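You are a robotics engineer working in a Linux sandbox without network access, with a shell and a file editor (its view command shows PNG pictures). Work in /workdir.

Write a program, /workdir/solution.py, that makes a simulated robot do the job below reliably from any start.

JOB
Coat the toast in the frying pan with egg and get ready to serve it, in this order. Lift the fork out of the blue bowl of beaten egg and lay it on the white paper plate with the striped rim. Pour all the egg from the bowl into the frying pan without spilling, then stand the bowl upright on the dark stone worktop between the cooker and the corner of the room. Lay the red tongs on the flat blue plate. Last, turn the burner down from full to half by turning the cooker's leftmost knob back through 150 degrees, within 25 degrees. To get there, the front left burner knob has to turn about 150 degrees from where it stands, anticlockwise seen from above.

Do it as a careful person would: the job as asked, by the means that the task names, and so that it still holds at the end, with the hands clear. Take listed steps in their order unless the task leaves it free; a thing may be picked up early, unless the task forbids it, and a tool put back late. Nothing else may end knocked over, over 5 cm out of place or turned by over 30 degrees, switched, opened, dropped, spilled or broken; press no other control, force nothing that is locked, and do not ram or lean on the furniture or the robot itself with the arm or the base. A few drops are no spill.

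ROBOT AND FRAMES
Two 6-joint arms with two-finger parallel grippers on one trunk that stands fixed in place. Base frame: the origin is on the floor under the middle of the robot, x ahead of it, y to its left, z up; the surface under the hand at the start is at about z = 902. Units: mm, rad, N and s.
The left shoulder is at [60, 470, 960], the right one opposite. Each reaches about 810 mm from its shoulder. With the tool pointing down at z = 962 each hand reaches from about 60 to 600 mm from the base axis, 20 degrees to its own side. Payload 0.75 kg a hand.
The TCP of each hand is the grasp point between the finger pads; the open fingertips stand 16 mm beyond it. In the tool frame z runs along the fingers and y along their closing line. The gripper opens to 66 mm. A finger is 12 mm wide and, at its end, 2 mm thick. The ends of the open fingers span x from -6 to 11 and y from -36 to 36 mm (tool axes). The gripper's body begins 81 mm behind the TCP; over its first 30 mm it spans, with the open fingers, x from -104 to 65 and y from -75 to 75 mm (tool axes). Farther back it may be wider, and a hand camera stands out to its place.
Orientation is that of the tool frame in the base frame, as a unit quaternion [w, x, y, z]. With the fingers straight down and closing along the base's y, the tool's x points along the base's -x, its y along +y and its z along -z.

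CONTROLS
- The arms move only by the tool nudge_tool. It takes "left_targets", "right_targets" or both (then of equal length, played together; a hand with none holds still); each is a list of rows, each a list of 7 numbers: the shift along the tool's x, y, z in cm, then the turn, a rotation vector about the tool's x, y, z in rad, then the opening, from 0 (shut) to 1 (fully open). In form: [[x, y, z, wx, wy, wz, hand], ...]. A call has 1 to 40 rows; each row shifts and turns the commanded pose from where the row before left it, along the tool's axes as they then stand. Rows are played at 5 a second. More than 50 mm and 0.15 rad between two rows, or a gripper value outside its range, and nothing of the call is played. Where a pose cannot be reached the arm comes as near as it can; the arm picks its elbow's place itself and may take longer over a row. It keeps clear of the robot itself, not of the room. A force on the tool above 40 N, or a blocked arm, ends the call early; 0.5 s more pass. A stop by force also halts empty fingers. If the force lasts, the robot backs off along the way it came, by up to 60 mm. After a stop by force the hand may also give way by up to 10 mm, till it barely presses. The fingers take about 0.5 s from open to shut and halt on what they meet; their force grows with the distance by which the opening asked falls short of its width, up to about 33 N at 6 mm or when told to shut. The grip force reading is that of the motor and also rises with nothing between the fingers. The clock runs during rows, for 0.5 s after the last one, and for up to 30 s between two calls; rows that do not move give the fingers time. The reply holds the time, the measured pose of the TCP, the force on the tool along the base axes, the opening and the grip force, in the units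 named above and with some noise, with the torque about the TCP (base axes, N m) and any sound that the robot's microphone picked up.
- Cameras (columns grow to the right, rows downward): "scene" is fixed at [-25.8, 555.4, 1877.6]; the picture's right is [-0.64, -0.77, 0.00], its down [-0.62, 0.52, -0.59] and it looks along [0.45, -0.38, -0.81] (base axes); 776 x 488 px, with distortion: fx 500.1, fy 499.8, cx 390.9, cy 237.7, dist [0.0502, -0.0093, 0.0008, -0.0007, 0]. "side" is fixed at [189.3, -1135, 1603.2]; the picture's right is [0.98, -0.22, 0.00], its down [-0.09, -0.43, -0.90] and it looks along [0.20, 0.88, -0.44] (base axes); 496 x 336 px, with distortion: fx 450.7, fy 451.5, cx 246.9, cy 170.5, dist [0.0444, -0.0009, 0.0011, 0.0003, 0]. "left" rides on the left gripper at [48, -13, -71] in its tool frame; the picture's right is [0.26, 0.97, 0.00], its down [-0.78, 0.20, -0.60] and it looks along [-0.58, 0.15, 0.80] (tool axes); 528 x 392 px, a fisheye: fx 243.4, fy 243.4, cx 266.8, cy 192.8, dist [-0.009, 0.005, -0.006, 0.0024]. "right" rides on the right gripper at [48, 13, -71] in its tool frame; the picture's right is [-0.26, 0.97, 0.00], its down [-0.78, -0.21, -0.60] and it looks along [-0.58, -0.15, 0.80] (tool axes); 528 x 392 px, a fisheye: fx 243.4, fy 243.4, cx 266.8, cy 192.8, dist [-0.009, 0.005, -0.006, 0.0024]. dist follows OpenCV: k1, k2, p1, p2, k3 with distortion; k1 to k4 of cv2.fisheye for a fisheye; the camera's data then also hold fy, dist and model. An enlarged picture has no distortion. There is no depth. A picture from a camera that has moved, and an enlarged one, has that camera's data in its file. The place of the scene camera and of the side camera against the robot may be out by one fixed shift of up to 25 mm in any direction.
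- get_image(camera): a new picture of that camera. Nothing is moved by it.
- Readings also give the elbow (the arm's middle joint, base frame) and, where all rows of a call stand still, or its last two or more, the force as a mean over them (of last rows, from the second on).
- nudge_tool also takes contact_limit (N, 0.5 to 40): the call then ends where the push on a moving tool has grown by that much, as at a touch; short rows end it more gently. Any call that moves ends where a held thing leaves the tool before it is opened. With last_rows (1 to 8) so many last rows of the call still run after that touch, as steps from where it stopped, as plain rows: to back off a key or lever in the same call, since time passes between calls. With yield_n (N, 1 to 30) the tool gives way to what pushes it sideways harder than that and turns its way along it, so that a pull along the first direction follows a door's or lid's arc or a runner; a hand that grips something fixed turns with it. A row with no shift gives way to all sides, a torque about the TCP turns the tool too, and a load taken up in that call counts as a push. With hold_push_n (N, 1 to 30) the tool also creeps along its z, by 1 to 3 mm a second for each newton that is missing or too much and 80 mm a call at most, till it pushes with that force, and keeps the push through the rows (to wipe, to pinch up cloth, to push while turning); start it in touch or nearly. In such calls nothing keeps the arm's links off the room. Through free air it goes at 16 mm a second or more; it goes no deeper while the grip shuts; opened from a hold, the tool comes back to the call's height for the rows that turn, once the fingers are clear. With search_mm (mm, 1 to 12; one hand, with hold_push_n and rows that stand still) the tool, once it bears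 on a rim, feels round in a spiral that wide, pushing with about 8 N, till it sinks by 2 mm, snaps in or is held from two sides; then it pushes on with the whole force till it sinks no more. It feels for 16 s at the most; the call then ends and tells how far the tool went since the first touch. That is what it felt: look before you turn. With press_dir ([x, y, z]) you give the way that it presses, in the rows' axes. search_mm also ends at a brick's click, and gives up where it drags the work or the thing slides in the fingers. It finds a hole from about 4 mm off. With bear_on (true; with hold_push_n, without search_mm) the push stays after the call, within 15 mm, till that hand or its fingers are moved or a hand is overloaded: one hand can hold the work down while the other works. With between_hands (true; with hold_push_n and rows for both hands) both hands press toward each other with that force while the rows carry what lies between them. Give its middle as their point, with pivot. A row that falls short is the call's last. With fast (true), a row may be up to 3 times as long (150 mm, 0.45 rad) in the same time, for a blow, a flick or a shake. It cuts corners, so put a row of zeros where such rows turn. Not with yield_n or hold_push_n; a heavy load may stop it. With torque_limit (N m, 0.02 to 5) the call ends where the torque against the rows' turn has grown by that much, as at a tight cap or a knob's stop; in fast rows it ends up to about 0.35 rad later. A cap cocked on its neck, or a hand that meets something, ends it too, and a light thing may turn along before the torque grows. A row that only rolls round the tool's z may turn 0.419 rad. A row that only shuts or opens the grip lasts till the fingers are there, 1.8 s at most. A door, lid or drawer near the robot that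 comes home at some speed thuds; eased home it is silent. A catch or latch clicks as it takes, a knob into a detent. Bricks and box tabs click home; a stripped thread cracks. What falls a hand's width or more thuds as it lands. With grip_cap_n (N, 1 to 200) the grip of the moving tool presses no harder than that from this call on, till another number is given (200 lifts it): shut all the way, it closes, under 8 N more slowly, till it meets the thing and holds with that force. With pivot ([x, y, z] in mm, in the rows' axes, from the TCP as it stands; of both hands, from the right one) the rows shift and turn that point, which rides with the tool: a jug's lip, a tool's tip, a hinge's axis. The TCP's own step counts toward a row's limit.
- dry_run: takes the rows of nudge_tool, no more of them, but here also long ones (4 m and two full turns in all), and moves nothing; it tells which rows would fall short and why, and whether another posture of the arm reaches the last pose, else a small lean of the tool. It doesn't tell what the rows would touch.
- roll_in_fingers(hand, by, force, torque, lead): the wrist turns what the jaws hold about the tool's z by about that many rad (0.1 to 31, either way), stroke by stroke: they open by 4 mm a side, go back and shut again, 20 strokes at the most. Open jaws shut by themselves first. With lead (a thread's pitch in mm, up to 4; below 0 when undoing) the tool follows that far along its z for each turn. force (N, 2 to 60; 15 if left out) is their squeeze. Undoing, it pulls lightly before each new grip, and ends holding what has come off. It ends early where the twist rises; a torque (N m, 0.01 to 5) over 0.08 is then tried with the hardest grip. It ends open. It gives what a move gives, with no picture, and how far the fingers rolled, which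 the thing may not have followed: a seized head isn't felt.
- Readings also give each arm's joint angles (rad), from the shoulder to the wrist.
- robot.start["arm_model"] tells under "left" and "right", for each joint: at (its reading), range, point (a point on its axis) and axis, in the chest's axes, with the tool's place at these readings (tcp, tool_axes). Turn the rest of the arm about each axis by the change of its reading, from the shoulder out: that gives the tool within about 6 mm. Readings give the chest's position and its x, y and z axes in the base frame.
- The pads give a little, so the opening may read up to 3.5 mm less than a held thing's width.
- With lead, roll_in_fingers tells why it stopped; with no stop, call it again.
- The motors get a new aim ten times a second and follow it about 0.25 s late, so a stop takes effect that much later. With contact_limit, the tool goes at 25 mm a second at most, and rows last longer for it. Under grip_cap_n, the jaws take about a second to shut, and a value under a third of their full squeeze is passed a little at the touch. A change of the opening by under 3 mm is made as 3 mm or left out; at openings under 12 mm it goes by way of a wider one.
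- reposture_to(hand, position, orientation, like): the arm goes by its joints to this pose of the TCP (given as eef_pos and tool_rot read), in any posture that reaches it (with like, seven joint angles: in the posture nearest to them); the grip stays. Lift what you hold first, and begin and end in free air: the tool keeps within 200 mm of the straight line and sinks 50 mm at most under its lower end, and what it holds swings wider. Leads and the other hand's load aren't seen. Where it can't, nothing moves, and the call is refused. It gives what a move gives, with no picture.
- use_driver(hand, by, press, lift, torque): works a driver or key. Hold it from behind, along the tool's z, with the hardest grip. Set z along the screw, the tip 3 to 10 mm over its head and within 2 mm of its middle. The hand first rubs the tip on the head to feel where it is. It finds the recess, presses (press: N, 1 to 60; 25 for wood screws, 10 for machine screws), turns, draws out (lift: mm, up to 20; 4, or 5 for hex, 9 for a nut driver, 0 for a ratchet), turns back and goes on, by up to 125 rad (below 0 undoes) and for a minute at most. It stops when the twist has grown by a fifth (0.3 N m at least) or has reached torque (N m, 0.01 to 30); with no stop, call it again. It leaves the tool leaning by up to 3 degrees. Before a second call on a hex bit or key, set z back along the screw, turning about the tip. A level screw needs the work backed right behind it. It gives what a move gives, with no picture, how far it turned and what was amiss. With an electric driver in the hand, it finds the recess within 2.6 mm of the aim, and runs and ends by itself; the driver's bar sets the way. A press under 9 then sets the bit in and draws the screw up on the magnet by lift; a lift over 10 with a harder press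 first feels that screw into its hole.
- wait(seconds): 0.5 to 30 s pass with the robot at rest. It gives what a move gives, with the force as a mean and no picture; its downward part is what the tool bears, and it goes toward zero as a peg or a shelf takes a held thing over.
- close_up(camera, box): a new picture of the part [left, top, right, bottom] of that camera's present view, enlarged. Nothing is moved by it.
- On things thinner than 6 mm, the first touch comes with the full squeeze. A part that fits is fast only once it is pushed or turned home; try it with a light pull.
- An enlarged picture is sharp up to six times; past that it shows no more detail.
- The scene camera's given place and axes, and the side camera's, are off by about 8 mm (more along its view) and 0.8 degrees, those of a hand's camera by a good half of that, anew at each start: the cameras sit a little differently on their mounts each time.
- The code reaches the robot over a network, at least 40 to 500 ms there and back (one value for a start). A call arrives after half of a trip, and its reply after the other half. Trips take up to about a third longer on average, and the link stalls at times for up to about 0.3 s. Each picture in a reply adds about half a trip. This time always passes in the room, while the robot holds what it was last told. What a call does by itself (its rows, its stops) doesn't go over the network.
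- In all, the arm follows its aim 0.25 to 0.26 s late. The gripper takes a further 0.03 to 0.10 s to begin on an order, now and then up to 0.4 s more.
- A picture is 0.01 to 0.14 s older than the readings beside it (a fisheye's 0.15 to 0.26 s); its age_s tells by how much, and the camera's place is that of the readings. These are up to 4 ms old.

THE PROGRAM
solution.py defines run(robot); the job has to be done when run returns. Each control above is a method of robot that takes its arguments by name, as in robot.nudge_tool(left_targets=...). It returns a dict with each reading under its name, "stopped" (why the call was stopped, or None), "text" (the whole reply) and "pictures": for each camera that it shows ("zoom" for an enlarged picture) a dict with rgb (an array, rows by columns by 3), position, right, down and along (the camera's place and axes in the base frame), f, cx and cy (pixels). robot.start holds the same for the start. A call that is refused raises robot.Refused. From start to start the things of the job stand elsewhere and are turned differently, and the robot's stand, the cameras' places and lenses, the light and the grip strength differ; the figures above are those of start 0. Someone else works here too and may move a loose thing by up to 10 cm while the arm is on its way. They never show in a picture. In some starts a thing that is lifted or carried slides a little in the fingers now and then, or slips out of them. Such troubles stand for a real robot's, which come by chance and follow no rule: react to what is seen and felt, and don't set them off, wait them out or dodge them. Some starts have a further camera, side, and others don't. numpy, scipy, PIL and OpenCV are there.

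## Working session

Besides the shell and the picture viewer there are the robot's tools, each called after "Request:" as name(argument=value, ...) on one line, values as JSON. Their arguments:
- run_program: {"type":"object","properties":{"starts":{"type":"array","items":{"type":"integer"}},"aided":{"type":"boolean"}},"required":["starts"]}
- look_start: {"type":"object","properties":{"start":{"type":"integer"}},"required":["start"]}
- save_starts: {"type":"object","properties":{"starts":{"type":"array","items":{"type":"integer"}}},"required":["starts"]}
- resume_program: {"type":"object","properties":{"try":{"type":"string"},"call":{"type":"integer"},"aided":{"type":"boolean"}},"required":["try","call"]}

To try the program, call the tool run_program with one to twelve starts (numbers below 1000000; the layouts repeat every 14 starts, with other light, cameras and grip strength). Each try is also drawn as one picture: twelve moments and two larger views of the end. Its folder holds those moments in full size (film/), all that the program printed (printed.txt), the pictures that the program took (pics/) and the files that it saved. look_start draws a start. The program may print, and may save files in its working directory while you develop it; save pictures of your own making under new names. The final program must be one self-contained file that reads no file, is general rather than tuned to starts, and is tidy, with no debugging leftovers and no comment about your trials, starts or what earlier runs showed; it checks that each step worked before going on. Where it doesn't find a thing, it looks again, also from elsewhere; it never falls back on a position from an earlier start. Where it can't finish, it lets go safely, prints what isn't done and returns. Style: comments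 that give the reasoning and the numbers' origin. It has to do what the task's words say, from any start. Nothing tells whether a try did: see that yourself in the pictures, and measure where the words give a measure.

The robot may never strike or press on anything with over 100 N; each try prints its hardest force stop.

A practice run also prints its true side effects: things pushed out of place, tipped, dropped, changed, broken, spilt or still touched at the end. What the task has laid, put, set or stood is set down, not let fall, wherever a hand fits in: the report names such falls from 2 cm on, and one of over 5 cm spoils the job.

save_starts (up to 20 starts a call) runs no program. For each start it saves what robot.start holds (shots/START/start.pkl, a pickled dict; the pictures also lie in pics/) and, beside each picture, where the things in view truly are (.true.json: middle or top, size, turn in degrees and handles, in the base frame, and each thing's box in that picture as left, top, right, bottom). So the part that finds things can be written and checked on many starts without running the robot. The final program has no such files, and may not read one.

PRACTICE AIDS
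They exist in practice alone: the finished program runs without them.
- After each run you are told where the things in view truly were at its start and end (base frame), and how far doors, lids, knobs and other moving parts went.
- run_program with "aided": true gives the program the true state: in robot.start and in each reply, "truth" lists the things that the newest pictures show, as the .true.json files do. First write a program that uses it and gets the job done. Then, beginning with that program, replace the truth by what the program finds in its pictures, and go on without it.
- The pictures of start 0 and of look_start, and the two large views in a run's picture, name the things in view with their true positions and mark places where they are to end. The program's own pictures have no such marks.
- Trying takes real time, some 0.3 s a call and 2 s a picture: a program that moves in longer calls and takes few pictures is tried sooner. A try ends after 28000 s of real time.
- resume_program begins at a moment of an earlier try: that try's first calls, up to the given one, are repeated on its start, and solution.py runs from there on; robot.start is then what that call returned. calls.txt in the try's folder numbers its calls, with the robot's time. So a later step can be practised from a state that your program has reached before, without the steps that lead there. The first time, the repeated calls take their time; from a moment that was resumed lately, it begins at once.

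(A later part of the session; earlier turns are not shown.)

```bash
cd /workdir; cat dev/p0_dev.py dev/p2_arm.py dev/p3_see.py
```

```text
import pickle, time, atexit  #DEV
np.set_printoptions(precision=1,suppress=True,linewidth=200)  #DEV
KEPT=[]; MOVES=[]; NOTES={}  #DEV
def KEEP(view,side): KEPT.append(view); print(f'   view {len(KEPT)-1}')  #DEV
def LOG(arm,rows,options):  #DEV
    r=arm.reply; p,R=arm.pose; MOVES.append((arm.side,arm.chain.inverse(*arm.told),arm.chain.inverse(*arm.read),arm.force,r[arm.side+'_wrist_torque'],len(rows)))  #DEV
    print(f"   t={r['t']:.1f} {arm.side[0]} n={len(rows)} {options or ''} p={p.round(1)} off={(p-arm.goal[0]).round(1)} rot={np.degrees(rotvec(R@arm.goal[1].T))} F={arm.force.round(0)} T={r[arm.side+'_wrist_torque']} w={arm.width} g={r[arm.side+'_gripper_force']}", r['stopped'] or '', *[f'{k}={v}' for k,v in r.items() if 'sound' in k or 'hear' in k or 'short' in k])  #DEV
def DUMP(**k): pickle.dump(dict(views=[dict(v.__dict__,layers={},chain=v.chain and (v.chain.mirror,v.chain.errors)) for v in KEPT],moves=MOVES,notes=NOTES,**k),open('log.pkl','wb'))  #DEV
def TRUTH(robot,name):  #DEV
    for t in robot.get_image(camera='scene').get('truth',[]):  #DEV
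        if t['name'] in name: print('   truth',{k:v for k,v in t.items() if k!='box'})  #DEV


# ---------------------------------------------------------------- the arms

FULL_OPEN = 66.0
STILL = [0.0] * 6


class Arm:
    """Moves one hand by true poses and keeps track of the pose that it was last told."""

    def __init__(self, robot, side):
        self.robot, self.side = robot, side
        self.chain = Chain(side, robot.start["arm_model"][side], robot.start["chest position"])
        self.reply = robot.start
        self.told = self.read
        self.goal = self.pose
        self.opening = 1.0
        self.way = np.zeros(6, int)  # 1 where a joint's reading last went up
        self.lag = np.zeros((2, 6))  # by that way and by joint

    @property
    def read(self):
        w, x, y, z = self.reply[self.side + "_tool_rot"]
        return np.array(self.reply[self.side + "_eef_pos"], float), Rotation.from_quat([x, y, z, w]).as_matrix()

    @property
    def pose(self):
        return self.chain.true_pose(*self.read)

    @property
    def width(self):
        return self.reply[self.side + "_width"]

    @property
    def force(self):
        return np.array(self.reply.get(self.side + "_mean force", self.reply[self.side + "_ft_force"]), float)

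    def play(self, rows, **options):
        self.reply = self.robot.nudge_tool(**{self.side + "_targets": rows}, **options)
        return self.reply["stopped"]

    def follow(self, poses, speed=150.0, spin=0.6, rest=1, free=True, **options):
        """Go through true poses in straight lines, at mm/s and rad/s. Returns why it was stopped, or None.

        Friction makes each joint stop short, by an amount that depends on which way it last turned. That lag is
        added to its aim, and learned anew from every move that is free of contact.
        """
        start, told, rows = self.pose, self.told, []
        turned_at, joints = self.chain.inverse(*self.read), np.arange(6)
        for pose in poses:
            seconds = max(norm(pose[0] - start[0]) / speed, norm(rotvec(start[1].T @ pose[1])) / spin, 0.01)
            n = int(np.ceil(5 * seconds))
            for k in range(1, n + 1):
                q = self.chain.readings(*between(start, pose, k / n))
                moves = np.abs(q - turned_at) > 0.003
                self.way, turned_at = np.where(moves, q > turned_at, self.way), np.where(moves, q, turned_at)
                aim = self.chain.forward(q + self.lag[self.way, joints])[:2]
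                shift, twist = told[1].T @ (aim[0] - told[0]), rotvec(told[1].T @ aim[1])
                parts = int(max(norm(shift) / 49, norm(twist) / 0.148)) + 1  # a row's limits
                for j in range(parts):
                    rows.append(np.r_[turn(-twist * j / parts) @ shift / parts / 10, twist / parts, self.opening])
                told = aim
            start = pose
        rows = [row.tolist() for row in rows] + [STILL + [self.opening]] * rest
        self.goal = poses[-1]
        for k in range(0, len(rows), 40):
            stopped = self.play(rows[k:k + 40], **options)
            if stopped:
                LOG(self, rows, options)  #DEV
                self.told = self.read
                return stopped
        self.told = told
        if free:
            self.lag[self.way, joints] = np.clip(self.chain.inverse(*told) - self.chain.inverse(*self.read), -0.09, 0.09)
        LOG(self, rows, options)  #DEV
        return None

    def settle(self, within=1.5, tries=4):
        """Aim at the goal again until the TCP is within so many mm of it."""
        for _ in range(tries):
            if norm(self.goal[0] - self.pose[0]) < within or self.follow([self.goal], speed=60):
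                break

    def grip(self, width, rows=4, **options):
        self.opening = float(np.clip(width / FULL_OPEN, 0, 1))
        self.play([STILL + [self.opening]] * rows, **options)
        LOG(self, [0] * rows, options)  #DEV

    def look(self, box=None):
        """A picture from this hand's camera; with a box, an enlarged part of it."""
        if box is None:
            picture = self.robot.get_image(camera=self.side)["pictures"][self.side]
        else:
            picture = self.robot.close_up(camera=self.side, box=[int(v) for v in box])["pictures"]["zoom"]
        view = View(picture, self.chain, self.read, self.width)
        KEEP(view, self.side)  #DEV
        return view


# ---------------------------------------------------------------- finding things

def plane_grid(centre, half, step, axes=np.eye(3)):
    """A square grid of points round centre in the plane of the first two axes; rows go along the first."""
    s = np.arange(-half, half + step / 2, step)
    return centre + s[:, None, None] * axes[:, 0] + s[None, :, None] * axes[:, 1]


def mean_under(image, kernel, least=0.5):
    """At each cell, the mean of the seen cells under the kernel; NaN where less than a share of them is seen."""
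    kernel = (kernel / kernel.sum()).astype(np.float32)
    seen = cv2.filter2D(np.isfinite(image).astype(np.float32), -1, kernel, borderType=cv2.BORDER_CONSTANT)
    total = cv2.filter2D(np.nan_to_num(image).astype(np.float32), -1, kernel, borderType=cv2.BORDER_CONSTANT)
    return np.where(seen > least, total / np.maximum(seen, 1e-3), np.nan)


def ring_kernel(inner, outer, step):
    r = norm(plane_grid(np.zeros(3), step * np.ceil(outer / step), step), axis=2)
    return (r >= inner) & (r <= outer)


def best_cell(score, grid):
    score = np.nan_to_num(score, nan=-9)
    cell = np.unravel_index(score.argmax(), score.shape)
    return score[cell], grid[cell]


def across(axis):
    """A frame whose z is the given axis, turned as little as may be from the base frame."""
    side = np.cross(UP, axis)
    return turn(unit(side) * np.arctan2(norm(side), axis[2]))


def edge_rays(view, layer, points, outward, reach, least):
    """For each point, the ray to where the layer falls most steeply within reach along outward; NaN if nowhere."""
    offsets = np.linspace(-reach - 2, reach + 2, int(4 * reach) + 9)  # half-millimetre steps
    profile = view.sample(points[:, None] + offsets[:, None] * outward[:, None], layer)
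    fall = ndimage.gaussian_filter1d(np.nan_to_num(profile[:, :-4] - profile[:, 4:]), 1.0, axis=1)
    k = np.clip(fall.argmax(1), 1, fall.shape[1] - 2)
    before, peak, after = (fall[np.arange(len(k)), k + d] for d in (-1, 0, 1))
    shift = offsets[k + 2] + 0.25 * np.clip((before - after) / np.minimum(before - 2 * peak + after, -1e-9), -1, 1)
    seen = np.isfinite(profile).all(1)
    rays = unit(points + shift[:, None] * outward - view.C)
    return np.where((seen & (peak > least))[:, None], rays, np.nan), seen


def fit_ring(views, layer, centre, radius, axis=UP, least=0.03, give=(15, 0.0, 0.0), far_side=False):
    """Fit a round rim to the edges in the pictures. give: how far its height, tilt and radius may stray.

    Returns centre, axis, radius, and the shares of the rim that were in sight and that lie on an edge.
    """
    angles = np.arange(0, 2 * np.pi, rad(2))
    x, start = np.r_[centre, 0, 0, radius], across(axis)
    spread = np.maximum(np.r_[100, 100, give[0], give[1], give[1], give[2]], 1e-4)
    first = x.copy()

    def frame(x):
        return start @ turn([x[3], x[4], 0])

    def miss(x):
        n = frame(x)[:, 2]
        hits = origins + rays * (((x[:3] - origins) @ n) / (rays @ n))[:, None]
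        return norm(hits - x[:3], axis=1) - x[5]

    for reach in (14, 8, 4, 3):
        outward = level(angles) @ frame(x).T
        points = x[:3] + x[5] * outward
        origins, rays, in_sight = [], [], 0
        for view in views:
            found, seen = edge_rays(view, layer, points, outward, reach, least)
            if far_side:  # on the near side the wall shows below the rim and makes the outline
                seen &= (unit(view.C - points) * outward).sum(1) < 0.1
            good = seen & np.isfinite(found[:, 0])
            origins += [view.C] * good.sum()
            rays += list(found[good])
            in_sight += seen.sum()
        if len(rays) < 20:
            return x[:3], axis, x[5], in_sight / len(angles) / len(views), 0.0
        origins, rays = np.array(origins), np.array(rays)
        x = least_squares(lambda x: np.r_[np.arcsinh(miss(x) / (reach / 6)), (x - first) / spread], x,
                          x_scale=spread.clip(0, 1), loss="cauchy").x
    fit_ring.debug=(origins,rays,miss(x))  #DEV
    return x[:3], frame(x)[:, 2], x[5], in_sight / len(angles) / len(views), (abs(miss(x)) < 1.5).sum() / in_sight


# Sizes as the hand cameras measure them; heights are above the worktop.
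BOWL_R, BOWL_H, EAR_R, EAR_SPREAD = 95.0, 57.0, 120.0, rad(22)
PAPER_R, PAPER_H = 84.0, 12.0
PLATE_R, PLATE_H = 100.0, 18.0
PAN_R, PAN_H, TOAST_H = 124.0, 53.0, 18.0
HANDLE_REACH, HANDLE_H = 296.0, 72.0
FORK_H = 22.0
# Half the fork's width along its length, from the end of the handle to the tines.
FORK_SHAPE = ([-68, -60, -36, -10, 10, 15, 30, 68], [4, 7, 5.5, 3.7, 2.7, 3.3, 10.5, 10])


class Thing(SimpleNamespace):
    """What was seen of a thing: its place (at), how well it matched (score) and whatever else its finder tells."""


def search_grid(near, span, size, z, step):
    """A level grid that holds a thing of the given size anywhere within span of near, and where it may lie."""
    grid = plane_grid(at_height(near, z), step * np.ceil((span + size) / step), step)
    return grid, np.where(norm(grid[..., :2] - near[:2], axis=2) <= span, 0.0, np.nan)


def find_bowl(view, top, near, span, full=True):
    """The bowl by its blue rim; at is the rim's middle, ears the heading of the line through its two ears."""
    grid, allowed = search_grid(near, span, 120, top + BOWL_H, 4)
    blue = view.sample(grid, "blue").clip(0, 0.2)
    score = mean_under(blue, ring_kernel(84, 93, 4), 0.4) - mean_under(blue, ring_kernel(100, 116, 4), 0.3)
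    if full:
        score = np.minimum(score, mean_under(view.sample(grid, "yellow"), ring_kernel(0, 60, 4), 0.4))
    score, centre = best_cell(score + allowed, grid)
    if score < 0.05:
        return None
    centre, _, _, in_sight, on_edge = fit_ring([view], "b-r", centre, BOWL_R, far_side=True)
    if in_sight < 0.25 or on_edge < 0.4:  # the ears alone take a quarter of the rim
        return None
    angles = np.arange(0, 2 * np.pi, rad(2))
    outward = level(angles)
    beyond = view.sample(centre - [0, 0, 4] + outward[:, None] * np.arange(102, 109)[:, None], "blue")
    vote = np.nan_to_num(beyond.clip(0.02, 0.1).mean(1) - 0.06)
    vote[(unit(view.C - centre - BOWL_R * outward) * outward).sum(1) > 0.3] = 0  # the wall shows there
    on_ear = np.clip(1 + (EAR_SPREAD - np.abs(wrap(angles[:90, None] - angles, np.pi))) / rad(5), 0, 2) - 1
    return Thing(at=centre, score=in_sight * on_edge / norm(view.C - centre), ears=angles[(on_ear @ vote).argmax()])


def find_paper_plate(view, top, near, span):
    """The paper plate: white in the middle, striped round it, dark beyond. butter is the pat on it, if seen."""
    grid, allowed = search_grid(near, span, 105, top + PAPER_H, 2)
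    white = view.sample(grid, "white")
    stripes = np.abs(white - mean_under(white, np.ones((7, 7))))
    score = np.minimum(mean_under(white, ring_kernel(0, 55, 2)) - mean_under(white, ring_kernel(92, 104, 2), 0.4),
                       6 * mean_under(stripes, ring_kernel(68, 78, 2)))
    score, centre = best_cell(score + allowed, grid)
    if score < 0.25:
        return None
    centre, _, _, in_sight, on_edge = fit_ring([view], "light", centre, PAPER_R, give=(6, 0, 0))
    if in_sight < 0.45 or on_edge < 0.6:
        return None
    grid, allowed = search_grid(centre, 55, 16, centre[2] - 2, 2)
    yellow = view.sample(grid, "yellow")
    tint, butter = best_cell(mean_under(yellow, ring_kernel(0, 11, 2)) + allowed, grid)
    return Thing(at=centre, score=in_sight * on_edge / norm(view.C - centre),
                 butter=butter if tint > np.nanmedian(yellow + allowed) + 0.025 else None)


def find_blue_plate(view, top, near, span):
    grid, allowed = search_grid(near, span, 125, top + PLATE_H, 4)
    blue = view.sample(grid, "blue").clip(0, 0.15)
    score = mean_under(blue, ring_kernel(50, 96, 4)) - mean_under(blue, ring_kernel(104, 122, 4), 0.4)
    score, centre = best_cell(score + allowed, grid)
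    if score < 0.06:
        return None
    centre, _, _, in_sight, on_edge = fit_ring([view], "b-r", centre, PLATE_R)
    if in_sight < 0.4 or on_edge < 0.6 or abs(centre[2] - top - PLATE_H) > 20:  # the bowl's rim is 40 mm higher
        return None
    return Thing(at=centre, score=in_sight * on_edge / norm(view.C - centre))


def find_pan(view, top, near, span):
    """The pan: the golden toast on dark ground, then the rim's light edge round it."""
    grid, allowed = search_grid(near, span, 110, top + TOAST_H, 4)
    golden = view.sample(grid, "golden").clip(0, 0.15) * (view.sample(grid, "light") > 0.3)
    score = mean_under(golden, ring_kernel(0, 50, 4), 0.6) - 2 * mean_under(golden, ring_kernel(78, 104, 4), 0.4)
    score, toast = best_cell(score + allowed, grid)
    if score < 0.06:
        return None
    grid, allowed = search_grid(toast, 50, 135, top + PAN_H, 2)
    light = np.log(view.sample(grid, "light").clip(0, 0.4) + 0.04)
    score = mean_under(light, ring_kernel(119, 123, 2), 0.4) - mean_under(light, ring_kernel(126, 130, 2), 0.4)
    centre = best_cell(score + allowed, grid)[1]
    centre, _, _, in_sight, on_edge = fit_ring([view], "light", centre, PAN_R, least=0.01, give=(4, 0, 0),
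                                               far_side=True)
    if in_sight < 0.25 or on_edge < 0.55 or abs(centre[2] - top - PAN_H) > 20:
        return None
    return Thing(at=centre, score=in_sight * on_edge / norm(view.C - centre), toast=toast)


def handle_line(pan, headings, along):
    """Points on the middle line of the pan's handle, were it at these headings."""
    rise = np.interp(along, [PAN_R, HANDLE_REACH], [0, HANDLE_H - PAN_H])
    return pan.at + level(np.asarray(headings))[..., None, :] * along[:, None] + UP * rise[:, None]


def find_handle(view, pan):
    """The heading of the pan's wooden handle."""
    angles = np.arange(0, 2 * np.pi, rad(0.5))
    wood = view.sample(handle_line(pan, angles, np.arange(150, 290, 4.0)) + 4 * UP, "golden") > 0.05
    wood = ndimage.gaussian_filter1d(wood.mean(1), 5, mode="wrap")
    wood -= (np.roll(wood, 22) + np.roll(wood, -22)) / 2
    return Thing(yaw=angles[wood.argmax()], score=wood.max()) if wood.max() > 0.35 else None


def match_outline(image, grid, allowed, step, length, distance_outside, period=2 * np.pi):
    """The place and heading at which a shape best covers the image's high values and has low ones round it."""
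    u, v = plane_grid(np.zeros(3), step * np.ceil(length / step), step)[..., :2].transpose(2, 0, 1)
    image = np.nan_to_num(image, nan=0.2).astype(np.float32)

    def at_heading(a):
        d = distance_outside(u * np.cos(a) + v * np.sin(a), v * np.cos(a) - u * np.sin(a))
        inside, flank = np.clip(0.5 - d / step, 0, 1), np.clip(3 - np.abs(d - 4), 0, 1)
        kernel = (inside / inside.sum() - flank / flank.sum()).astype(np.float32)
        return (*best_cell(cv2.filter2D(image, -1, kernel, borderType=cv2.BORDER_CONSTANT) + allowed, grid), a)

    rough = max((at_heading(a) for a in np.arange(0, period, rad(4))), key=lambda m: m[0])
    return max((at_heading(rough[2] + a) for a in rad(np.arange(-3, 3.1, 1))), key=lambda m: m[0])


def find_fork(view, top, near, span, in_egg):
    """The fork by its outline against the egg, where both its ends are sunk, or against any even ground."""
    step = 1.0 if span < 80 else 2.0
    grid, allowed = search_grid(near, span, 80, top + FORK_H, step)
    image = view.sample(grid, "yellow" if in_egg else "light")
    ground = cv2.medianBlur((np.nan_to_num(image).clip(0, 1) * 255).astype(np.uint8), 2 * int(22 / step) + 1) / 255
    odd = np.clip(np.abs(image - ground) / (0.2 if in_egg else 0.08 + 0.2 * ground), 0, 1)
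    if in_egg:
        odd[view.sample(grid, "white") > 0.72] *= 0.35  # glare lies on the egg as well as on the steel
        odd[view.sample(grid, "blue") > 0.12] = np.nan
    first, last = (-34, 44) if in_egg else (-66, 64)
    score, centre, yaw = match_outline(odd, grid, allowed, step, last + 12, lambda u, v: np.maximum(
        np.abs(v) - np.interp(u, *FORK_SHAPE), np.where((u < first) | (u > last), 99, -99)))
    return Thing(at=centre, score=score, yaw=yaw) if score > 0.4 else None
```

```bash
cd /workdir; cat dev/p4_look.py dev/p5_plan.py dev/x1.py dev/x2.py dev/x3.py dev/resume.py dev/build.py
```

```text
# ---------------------------------------------------------------- looking round

SURFACE = 902.0  # the task's figure; the worktop's height is then measured
# The left hand's round (the right one's is its mirror image): place, and yaw, lean and the lean's heading in
# degrees. It stays 200 mm above the surface, and turns and leans every way so that each joint's error shows.
ROUND = [((330, 130, 230), (0, 0, 0)), ((400, 90, 230), (-20, 20, -20)), ((470, 60, 210), (-40, 35, -40)),
         ((440, 170, 220), (-10, 40, -85)), ((450, 260, 210), (-60, 0, 0)), ((460, 270, 200), (0, 0, 0)),
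         ((450, 300, 220), (55, 10, 0)), ((480, 330, 190), (-10, 40, -10)), ((440, 430, 220), (10, 35, 70)),
         ((480, 520, 210), (10, 10, 10)), ((380, 400, 250), (0, 0, 0))]
GAZE = unit([-0.31, 0.0, 0.95])  # in the tool's axes: where the camera sees most beside and between the fingers


def look_round(arm, shift=(0, 0, 0)):
    views, m = [], -arm.chain.mirror
    for (x, y, z), (yaw, lean, lean_to) in ROUND:
        place = np.array([x, m * y, SURFACE + z]) + shift
        arm.follow([(place, tool_down(m * rad(yaw), rad(lean), m * rad(lean_to)))], speed=200, spin=0.7)
        views.append(arm.look())
    return views


def get_bearings(arm):
    """Calibrate an arm on a round of pictures, and on a second round if too few points of the room fit."""
    views = []
    for shift in (0, 0, 0), (-30, 20, 20), (-15, -20, 40):
        views += look_round(arm, shift)
        fitting = calibrate(arm.chain, views)
        print(arm.side, fitting, np.degrees(arm.chain.errors[:6]).round(2).tolist(), arm.chain.errors[6:9])  #DEV
        if (fitting >= 12).sum() >= 8 and np.abs(arm.chain.errors[:6]).max() < rad(12):
            arm.goal = arm.chain.true_pose(*arm.told)
            return views
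        arm.chain.adopt(np.zeros(12))
        for view in views:
            view.place()
    raise Failed(f"the {arm.side} camera's pictures don't fit together")


def best_of(things):
    return max((t for t in things if t), key=lambda t: t.score, default=None)


def viewpoint(arm, target, distance, yaw=None, lean=0.0):
    """A pose that shows the target from a distance, leaning outward no more than the arm's reach asks."""
    outward = heading(target - arm.chain.shoulder)
    camera = np.array([48.0, 13 * arm.chain.mirror, -71.0])
    for lean in np.arange(lean, rad(70), rad(5)):
        R = tool_down(outward if yaw is None else yaw, lean, outward)
        p = target - R @ (camera + distance * GAZE)
        if arm.chain.margin(p, R) > 30:
            return p, R
    raise Failed("it lies out of reach")


# ---------------------------------------------------------------- planning round the things

def box_points(xs, ys, zs):
    return np.array([[x, y, z] for x in xs for y in ys for z in zs], float)


def hand_points(arm, pose):
    """Points that outline the hand behind its fingers, and the forearm; the task's sizes, refined by pictures."""
    side = 13 * arm.chain.mirror
    own = np.vstack([box_points((-15, 28), (-76, -38, 0, 38, 76), (-78, -100)),  # the fingers' rail
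                     box_points((45, 66), (side - 16, side + 16), (-70, -95)),  # the camera
                     box_points((-110, -70), (-22, 22), (-98, -140)),  # the bracket opposite it
                     box_points((-35, 35), (-40, 40), (-135, -170, -215))])  # the wrist
    elbow, wrist = arm.chain.forward(arm.chain.readings(*pose))[2:]
    return np.vstack([pose[0] + own @ pose[1].T, np.linspace(wrist, elbow, 6) - 35 * UP])


class Room:
    """What one arm knows of the worktop's height and of where the things stand."""

    def __init__(self, top):
        self.top = top
        self.bowl = self.paper = self.pan = self.handle = self.plate = self.tongs = None

    def rise(self, points, gap, bowl=False):
        """How far the points have to be raised to pass gap mm above and beside all that stands on the worktop."""
        discs = [(self.pan.at, PAN_R, PAN_H)]
        if self.handle:
            line = handle_line(self.pan, self.handle.yaw, np.linspace(PAN_R, HANDLE_REACH - 10, 9))
            discs += [(p, 19, p[2] - self.pan.at[2] + PAN_H + 9) for p in line]
        if self.paper:
            discs.append((self.paper.at, PAPER_R, 38))  # with the fork on it
        if bowl:
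            discs.append((self.bowl.at, BOWL_R, BOWL_H))
            discs += [(self.bowl.at + s * 85 * level(self.bowl.ears), 38, BOWL_H) for s in (-1, 1)]
        centres, radii, heights = (np.array(column) for column in zip(*discs))
        over = norm(points[:, None, :2] - centres[:, :2], axis=2) < radii + gap
        floor = (over * heights).max(1)
        floor[points[:, 0] > self.pan.at[0] + 175 - gap] = 250  # tall things stand along the wall
        return (self.top + floor + gap - points[:, 2]).max()


# The bowl's own frame: origin in the middle of its rim, z up, x towards the grip.
LIP_R, WALL_FLARE = 88.0, rad(13)
BOWL_BODY = np.vstack([r * level(np.arange(0, 2 * np.pi, np.pi / 8)) + [0, 0, z]
                       for r, z in ((BOWL_R, 0), (BOWL_R, -10), (78, -BOWL_H), (40, -BOWL_H))])
TILTS = rad([0, 11, 22, 33, 44, 55, 66, 77, 88, 100])  # past 77 degrees the wall slopes down to the lip


def rim_grip(lean, flip):
    """The tool astride the wall, 10 mm below the rim, leaned along the wall so that the wrist can stay back."""
    return (np.array([LIP_R - 1, 12 * np.sin(lean), -10]),
            Ry(WALL_FLARE) @ turn([lean, 0, 0]) @ Rz(np.pi / 2 + np.pi * flip) @ DOWN)


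def compose(a, b):
    return a[0] + a[1] @ b[0], a[1] @ b[1]


def invert(a):
    return -a[1].T @ a[0], a[1].T


def pour_pose(arm, room, grip, pour, tilt):
    """The bowl's pose at a tilt, as low as it may be, and the height of its lip above the worktop.

    pour is the heading of the stream, the lip's place round the rim from the grip, and how far from the toast's
    middle towards the shoulder the stream lands.
    """
    towards, lip_at, short = pour
    home = unit(at_height(arm.chain.shoulder - room.pan.toast, 0))
    # Egg starts to run at about 30 degrees; before that the bowl may stay nearer, where the arm reaches better.
    # The stream carries some 15 mm beyond the lip.
    lip = room.pan.toast + home * (short + np.interp(tilt, rad([0, 22]), [55, 0])) - 15 * level(towards)
    tipped = turn(tilt * level(towards + np.pi / 2))
    bowl = at_height(lip, room.top) - tipped @ (LIP_R * level(towards)), tipped @ Rz(towards - lip_at)
    height = max(room.rise(bowl[0] + BOWL_BODY @ bowl[1].T, 20),
                 room.rise(hand_points(arm, compose((bowl[0] + 80 * UP, bowl[1]), grip)) - 80 * UP, 28))
    return (bowl[0] + height * UP, bowl[1]), height


def pour_cost(arm, room, grip, pour):
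    """Low where the arm has reach to spare and the egg falls a short way onto the toast's middle."""
    spare, fall = np.inf, 0.0
    for tilt in TILTS[[2, 9, 0, 4, 6, 8]]:
        bowl, height = pour_pose(arm, room, grip, pour, tilt)
        spare = min(spare, arm.chain.margin(*compose(bowl, grip)))
        fall = max(fall, height - np.interp(tilt, rad([0, 22, 44, 100]), [200, 130, 105, 120]))
        if spare < 5 or fall > 50:
            return np.inf
    return 2 * max(0, 35 - spare) + fall + 0.4 * pour[2]


def pours_for(arm, room, grip):
    """For each place of the lip round the rim, the best pour with this grip: {place: (cost, pour)}."""
    best = {}
    for lip_at in rad([-135, -120, -105, -90, -75, 75, 90, 105, 120, 135]):
        options = [(pour_cost(arm, room, grip, pour), pour) for towards in rad(np.arange(-180, 180, 15))
                   for pour in [(towards, lip_at, 35.0)]]
        cost, pour = min(options)
        if cost < np.inf:
            best[lip_at] = min((pour_cost(arm, room, grip, p), p) for p in [pour[:2] + (s,) for s in (5.0, 20.0, 35.0)])
    return best

def run(robot):
    try: run2(robot)
    finally: DUMP()
def run2(robot):
    L=Arm(robot,'left'); Rr=Arm(robot,'right')
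    V=get_bearings(L); n=np.array([520,200.,0])
    bowl=best_of(find_bowl(v,SURFACE,n,450) for v in V); top=bowl.at[2]-BOWL_H
    paper=best_of(find_paper_plate(v,top,n,500) for v in V); pan=best_of(find_pan(v,top,n,450) for v in V)
    handle=best_of(find_handle(v,pan) for v in V)
    print(bowl,paper,pan,handle,sep='\n')
    L.follow([viewpoint(L,bowl.at,190)]); v=L.look()
    bowl=find_bowl(v,top,bowl.at,150); top=bowl.at[2]-BOWL_H; fork=find_fork(v,top,bowl.at,45,True); print(bowl,fork)
    R=tool_down(wrap(fork.yaw,np.pi)); g=at_height(fork.at,top+27)
    L.follow([(g+85*UP,R)]); v=L.look(); print(find_bowl(v,top,bowl.at,150)); fork=find_fork(v,top,bowl.at,45,True); print(fork)
    R=tool_down(wrap(fork.yaw,np.pi)); g=at_height(fork.at,top+27)
    L.opening=30/66; L.follow([(g+30*UP,R)],speed=80); L.settle(); L.follow([(g,R)],speed=50); L.settle(); L.look()
    L.grip(0); L.look(); L.follow([(g+110*UP,R)],speed=80); L.look(); TRUTH(robot,['salad fork'])
    away=unit(at_height(paper.at-paper.butter,0)); yaw=wrap(heading(away)+np.pi/2,np.pi)
    t=at_height(paper.at+12*away,top+33); R=tool_down(yaw)
    L.follow([(t+130*UP,R)]); v=L.look(); print(find_paper_plate(v,top,paper.at,150))
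    L.follow([(t+40*UP,R)],speed=80); L.settle();  v=L.look(); print(find_paper_plate(v,top,paper.at,150))
    for d in (15,8,4,0,-3,-6):
        L.follow([(t+d*UP,R)],speed=40,rest=2)
    TRUTH(robot,['salad fork'])
    L.grip(22); L.follow([(t+100*UP,R)],speed=80); L.opening=1; L.follow([viewpoint(L,paper.at,190)]); v=L.look(); print(find_paper_plate(v,top,paper.at,150),find_fork(v,top,paper.at,45,False))
    V=get_bearings(Rr)
    print(best_of(find_blue_plate(v,top,np.array([520,-250,0.]),300) for v in V), best_of(find_pan(v,top,n,450) for v in V))
    NOTES.update(bowl=bowl.__dict__,paper=paper.__dict__,pan=pan.__dict__,handle=handle.__dict__,top=top)
    for a in (L,Rr): print(a.side,'STATE',a.chain.errors.tolist(),a.told[0].tolist(),rotvec(a.told[1]).tolist(),a.trim.tolist())

_MODEL={'left':{'point':[[60,470,-48],[60,470,0]],'range':[[-3.05433, 3.05433], [-1.81514, 1.22173],[0,0], [0.03491, 3.10669], [-3.05433, 3.05433], [-1.8326, 2.19911], [-3.05433, 3.05433]]}}
_MODEL['right']=dict(_MODEL['left'],point=[[60,-470,-48],[60,-470,0]])
def RESTORE(robot,errs):
    print(list(robot.start))
    r=robot.wait(seconds=0.5); r['arm_model']=_MODEL; r['chest position']=[0,0,960]; robot.start=r
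    out=[]
    for side,e in zip(('left','right'),errs):
        a=Arm(robot,side); a.chain.adopt(np.array(e)); a.goal=a.pose; a.opening=1.0 if a.width>60 else 0.0 if r[side+'_gripper_force']>10 else a.width/66; out.append(a)
    return out
E3=[[0, -0.0018052400914167716, -0.026720391633226256, -0.02493501357190771, 0.03643847671938947, 0.041331342954672015, -7.786090778059712, 6.783534308579941, 5.3629993717766755, 0.0017842845152535528, -0.0017505043658108705, -0.0010444684679203303],
 [0, 0.0055657310996664305, -0.043484199683491716, 0.017848564127363752, -0.05829804745203469, -0.07065145824008541, -2.072994548688083, -2.847738899048277, 3.6086128389314718, -0.0026934215761903637, 0.002016908021096437, -0.001094919905415778]]
def run(robot):
    try: run2(robot)
    finally: DUMP()
def ZOOM(arm,target,size):
    v=View(dict(arm.robot.get_image(camera=arm.side)['pictures'][arm.side]),arm.chain,arm.read,arm.width); KEEP(v,arm.side)
    c=v.project(target); h=size/2/norm(target-v.C)*243
    return arm.look(np.clip([c[0]-h,c[1]-h,c[0]+h,c[1]+h],0,[528,392,528,392]))
def rim_grip(sig,lam,flip,depth=10):
    R=Ry(sig)@turn([lam,0,0])@Rz(np.pi/2+np.pi*flip)@DOWN
    return np.array([91-0.2*depth,12*np.sin(lam),-depth]),R
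def run2(robot):
    L,Rr=RESTORE(robot,E3); top=917; c=np.array([568,266,974.4])
    Rr.follow([(np.array([400,-200,1150.]),tool_down(0.8,0.6,0.8)),(np.array([400,60,1075.]),tool_down(rad(50),rad(45),rad(50)))])
    g=rim_grip(rad(15),rad(-30),1); B=Rz(rad(95)); p=c+B@g[0]; R=B@g[1]; print(p,L.chain.margin(p,R))
    L.follow([(L.pose[0]+40*UP,L.pose[1]),(p+80*UP,R)]); L.look()
    L.opening=36/66; L.follow([(p+35*UP,R)],speed=60); L.settle(); L.follow([(p,R)],speed=40); L.settle(); L.look(); ZOOM(Rr,p,140)
    L.grip(0); L.look(); ZOOM(Rr,p,140); TRUTH(robot,['plastic bowl'])
    L.follow([(p+60*UP,R)],speed=40,rest=3); L.settle(); v=L.look(); ZOOM(Rr,p+60*UP,140); TRUTH(robot,['plastic bowl'])
    print(fit_ring([v],'b-r',c+60*UP,95,give=(20,0.3,0),far_side=True),fit_ring([v],'yellow',c+18*UP,80,give=(20,0.3,3)))

_MODEL={'left':{'point':[[60,470,-48],[60,470,0]],'range':[[-3.05433, 3.05433], [-1.81514, 1.22173],[0,0], [0.03491, 3.10669], [-3.05433, 3.05433], [-1.8326, 2.19911], [-3.05433, 3.05433]]}}
_MODEL['right']=dict(_MODEL['left'],point=[[60,-470,-48],[60,-470,0]])
def RESTORE(robot,errs):
    print(list(robot.start))
    r=robot.wait(seconds=0.5); r['arm_model']=_MODEL; r['chest position']=[0,0,960]; robot.start=r
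    out=[]
    for side,e in zip(('left','right'),errs):
        a=Arm(robot,side); a.chain.adopt(np.array(e)); a.goal=a.pose; a.opening=1.0 if a.width>60 else 0.0 if r[side+'_gripper_force']>10 else a.width/66; out.append(a)
    return out
E3=[[0, -0.0018052400914167716, -0.026720391633226256, -0.02493501357190771, 0.03643847671938947, 0.041331342954672015, -7.786090778059712, 6.783534308579941, 5.3629993717766755, 0.0017842845152535528, -0.0017505043658108705, -0.0010444684679203303],
 [0, 0.0055657310996664305, -0.043484199683491716, 0.017848564127363752, -0.05829804745203469, -0.07065145824008541, -2.072994548688083, -2.847738899048277, 3.6086128389314718, -0.0026934215761903637, 0.002016908021096437, -0.001094919905415778]]
def run(robot):
    try: run2(robot)
    finally: DUMP()
def ZOOM(arm,target,size):
    v=View(dict(arm.robot.get_image(camera=arm.side)['pictures'][arm.side]),arm.chain,arm.read,arm.width); KEEP(v,arm.side)
    c=v.project(target); h=size/2/norm(target-v.C)*243
    return arm.look(np.clip([c[0]-h,c[1]-h,c[0]+h,c[1]+h],0,[528,392,528,392]))
def ROOM3():
    room=Room(917.); room.bowl=Thing(at=np.array([568,266,974.4]),ears=rad(164)); room.paper=Thing(at=np.array([537,539,928.]))
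    room.pan=Thing(at=np.array([597,-10.3,969.7]),toast=np.array([596,-12,935.])); room.handle=Thing(yaw=2.6965); return room
def run2(robot):
    L,Rr=RESTORE(robot,E3); room=ROOM3(); G=rim_grip(rad(-30),1); pour=(rad(-135),rad(120),35.)
    PP=lambda th: compose(pour_pose(L,room,G,pour,rad(th))[0],G)
    Rr.follow([(np.array([400,-150,1130.]),tool_down(rad(50),rad(35),rad(50))),(np.array([470,-260,1080.]),tool_down(rad(65),rad(40),rad(65)))]); Rr.look()
    L.follow([(L.pose[0]+25*UP,L.pose[1])],speed=40); L.settle(3,2)
    L.follow([PP(0)],speed=80,spin=0.3); L.settle(3,2); L.look(); Rr.look()
    last=0
    for th in (22,33,44,55,70,85,100):
        print(th,pour_pose(L,room,G,pour,rad(th))[1],L.chain.margin(*PP(th)))
        L.follow([PP(t) for t in np.linspace(last,th,3)[1:]],speed=60,spin=0.15,rest=3); last=th
        Rr.look(); L.look()
        if th in (44,85): TRUTH(robot,['plastic bowl','frying pan'])
    print(L.reply['text'])

_MODEL={'left':{'point':[[60,470,-48],[60,470,0]],'range':[[-3.05433, 3.05433], [-1.81514, 1.22173],[0,0], [0.03491, 3.10669], [-3.05433, 3.05433], [-1.8326, 2.19911], [-3.05433, 3.05433]]}}
_MODEL['right']=dict(_MODEL['left'],point=[[60,-470,-48],[60,-470,0]])
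def RESTORE(robot,errs):
    print(list(robot.start))
    r=robot.wait(seconds=0.5); r['arm_model']=_MODEL; r['chest position']=[0,0,960]; robot.start=r
    out=[]
    for side,e in zip(('left','right'),errs):
        a=Arm(robot,side); a.chain.adopt(np.array(e)); a.goal=a.pose; a.opening=1.0 if a.width>60 else 0.0 if r[side+'_gripper_force']>10 else a.width/66; out.append(a)
    return out
E3=[[0, -0.0018052400914167716, -0.026720391633226256, -0.02493501357190771, 0.03643847671938947, 0.041331342954672015, -7.786090778059712, 6.783534308579941, 5.3629993717766755, 0.0017842845152535528, -0.0017505043658108705, -0.0010444684679203303],
 [0, 0.0055657310996664305, -0.043484199683491716, 0.017848564127363752, -0.05829804745203469, -0.07065145824008541, -2.072994548688083, -2.847738899048277, 3.6086128389314718, -0.0026934215761903637, 0.002016908021096437, -0.001094919905415778]]
def run(robot):
    try: run2(robot)
    finally: DUMP()
def ZOOM(arm,target,size):
    v=View(dict(arm.robot.get_image(camera=arm.side)['pictures'][arm.side]),arm.chain,arm.read,arm.width); KEEP(v,arm.side)
    c=v.project(target); h=size/2/norm(target-v.C)*243
    return arm.look(np.clip([c[0]-h,c[1]-h,c[0]+h,c[1]+h],0,[528,392,528,392]))
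def ROOM3():
    room=Room(917.); room.bowl=Thing(at=np.array([568,266,974.4]),ears=rad(164)); room.paper=Thing(at=np.array([537,539,928.]))
    room.pan=Thing(at=np.array([597,-10.3,969.7]),toast=np.array([596,-12,935.])); room.handle=Thing(yaw=2.6965); return room
import sys,glob,re
# build.py main.py [final]
parts=['dev/p1_core.py','dev/p0_dev.py']+sorted(glob.glob('dev/p[2-8]*.py'))+[sys.argv[1]]
s=''.join(open(p).read() for p in parts)
if 'final' in sys.argv: s=''.join(l for l in s.splitlines(True) if not l.rstrip().endswith('#DEV'))
compile(s,'solution.py','exec'); open('solution.py','w').write(s)
```

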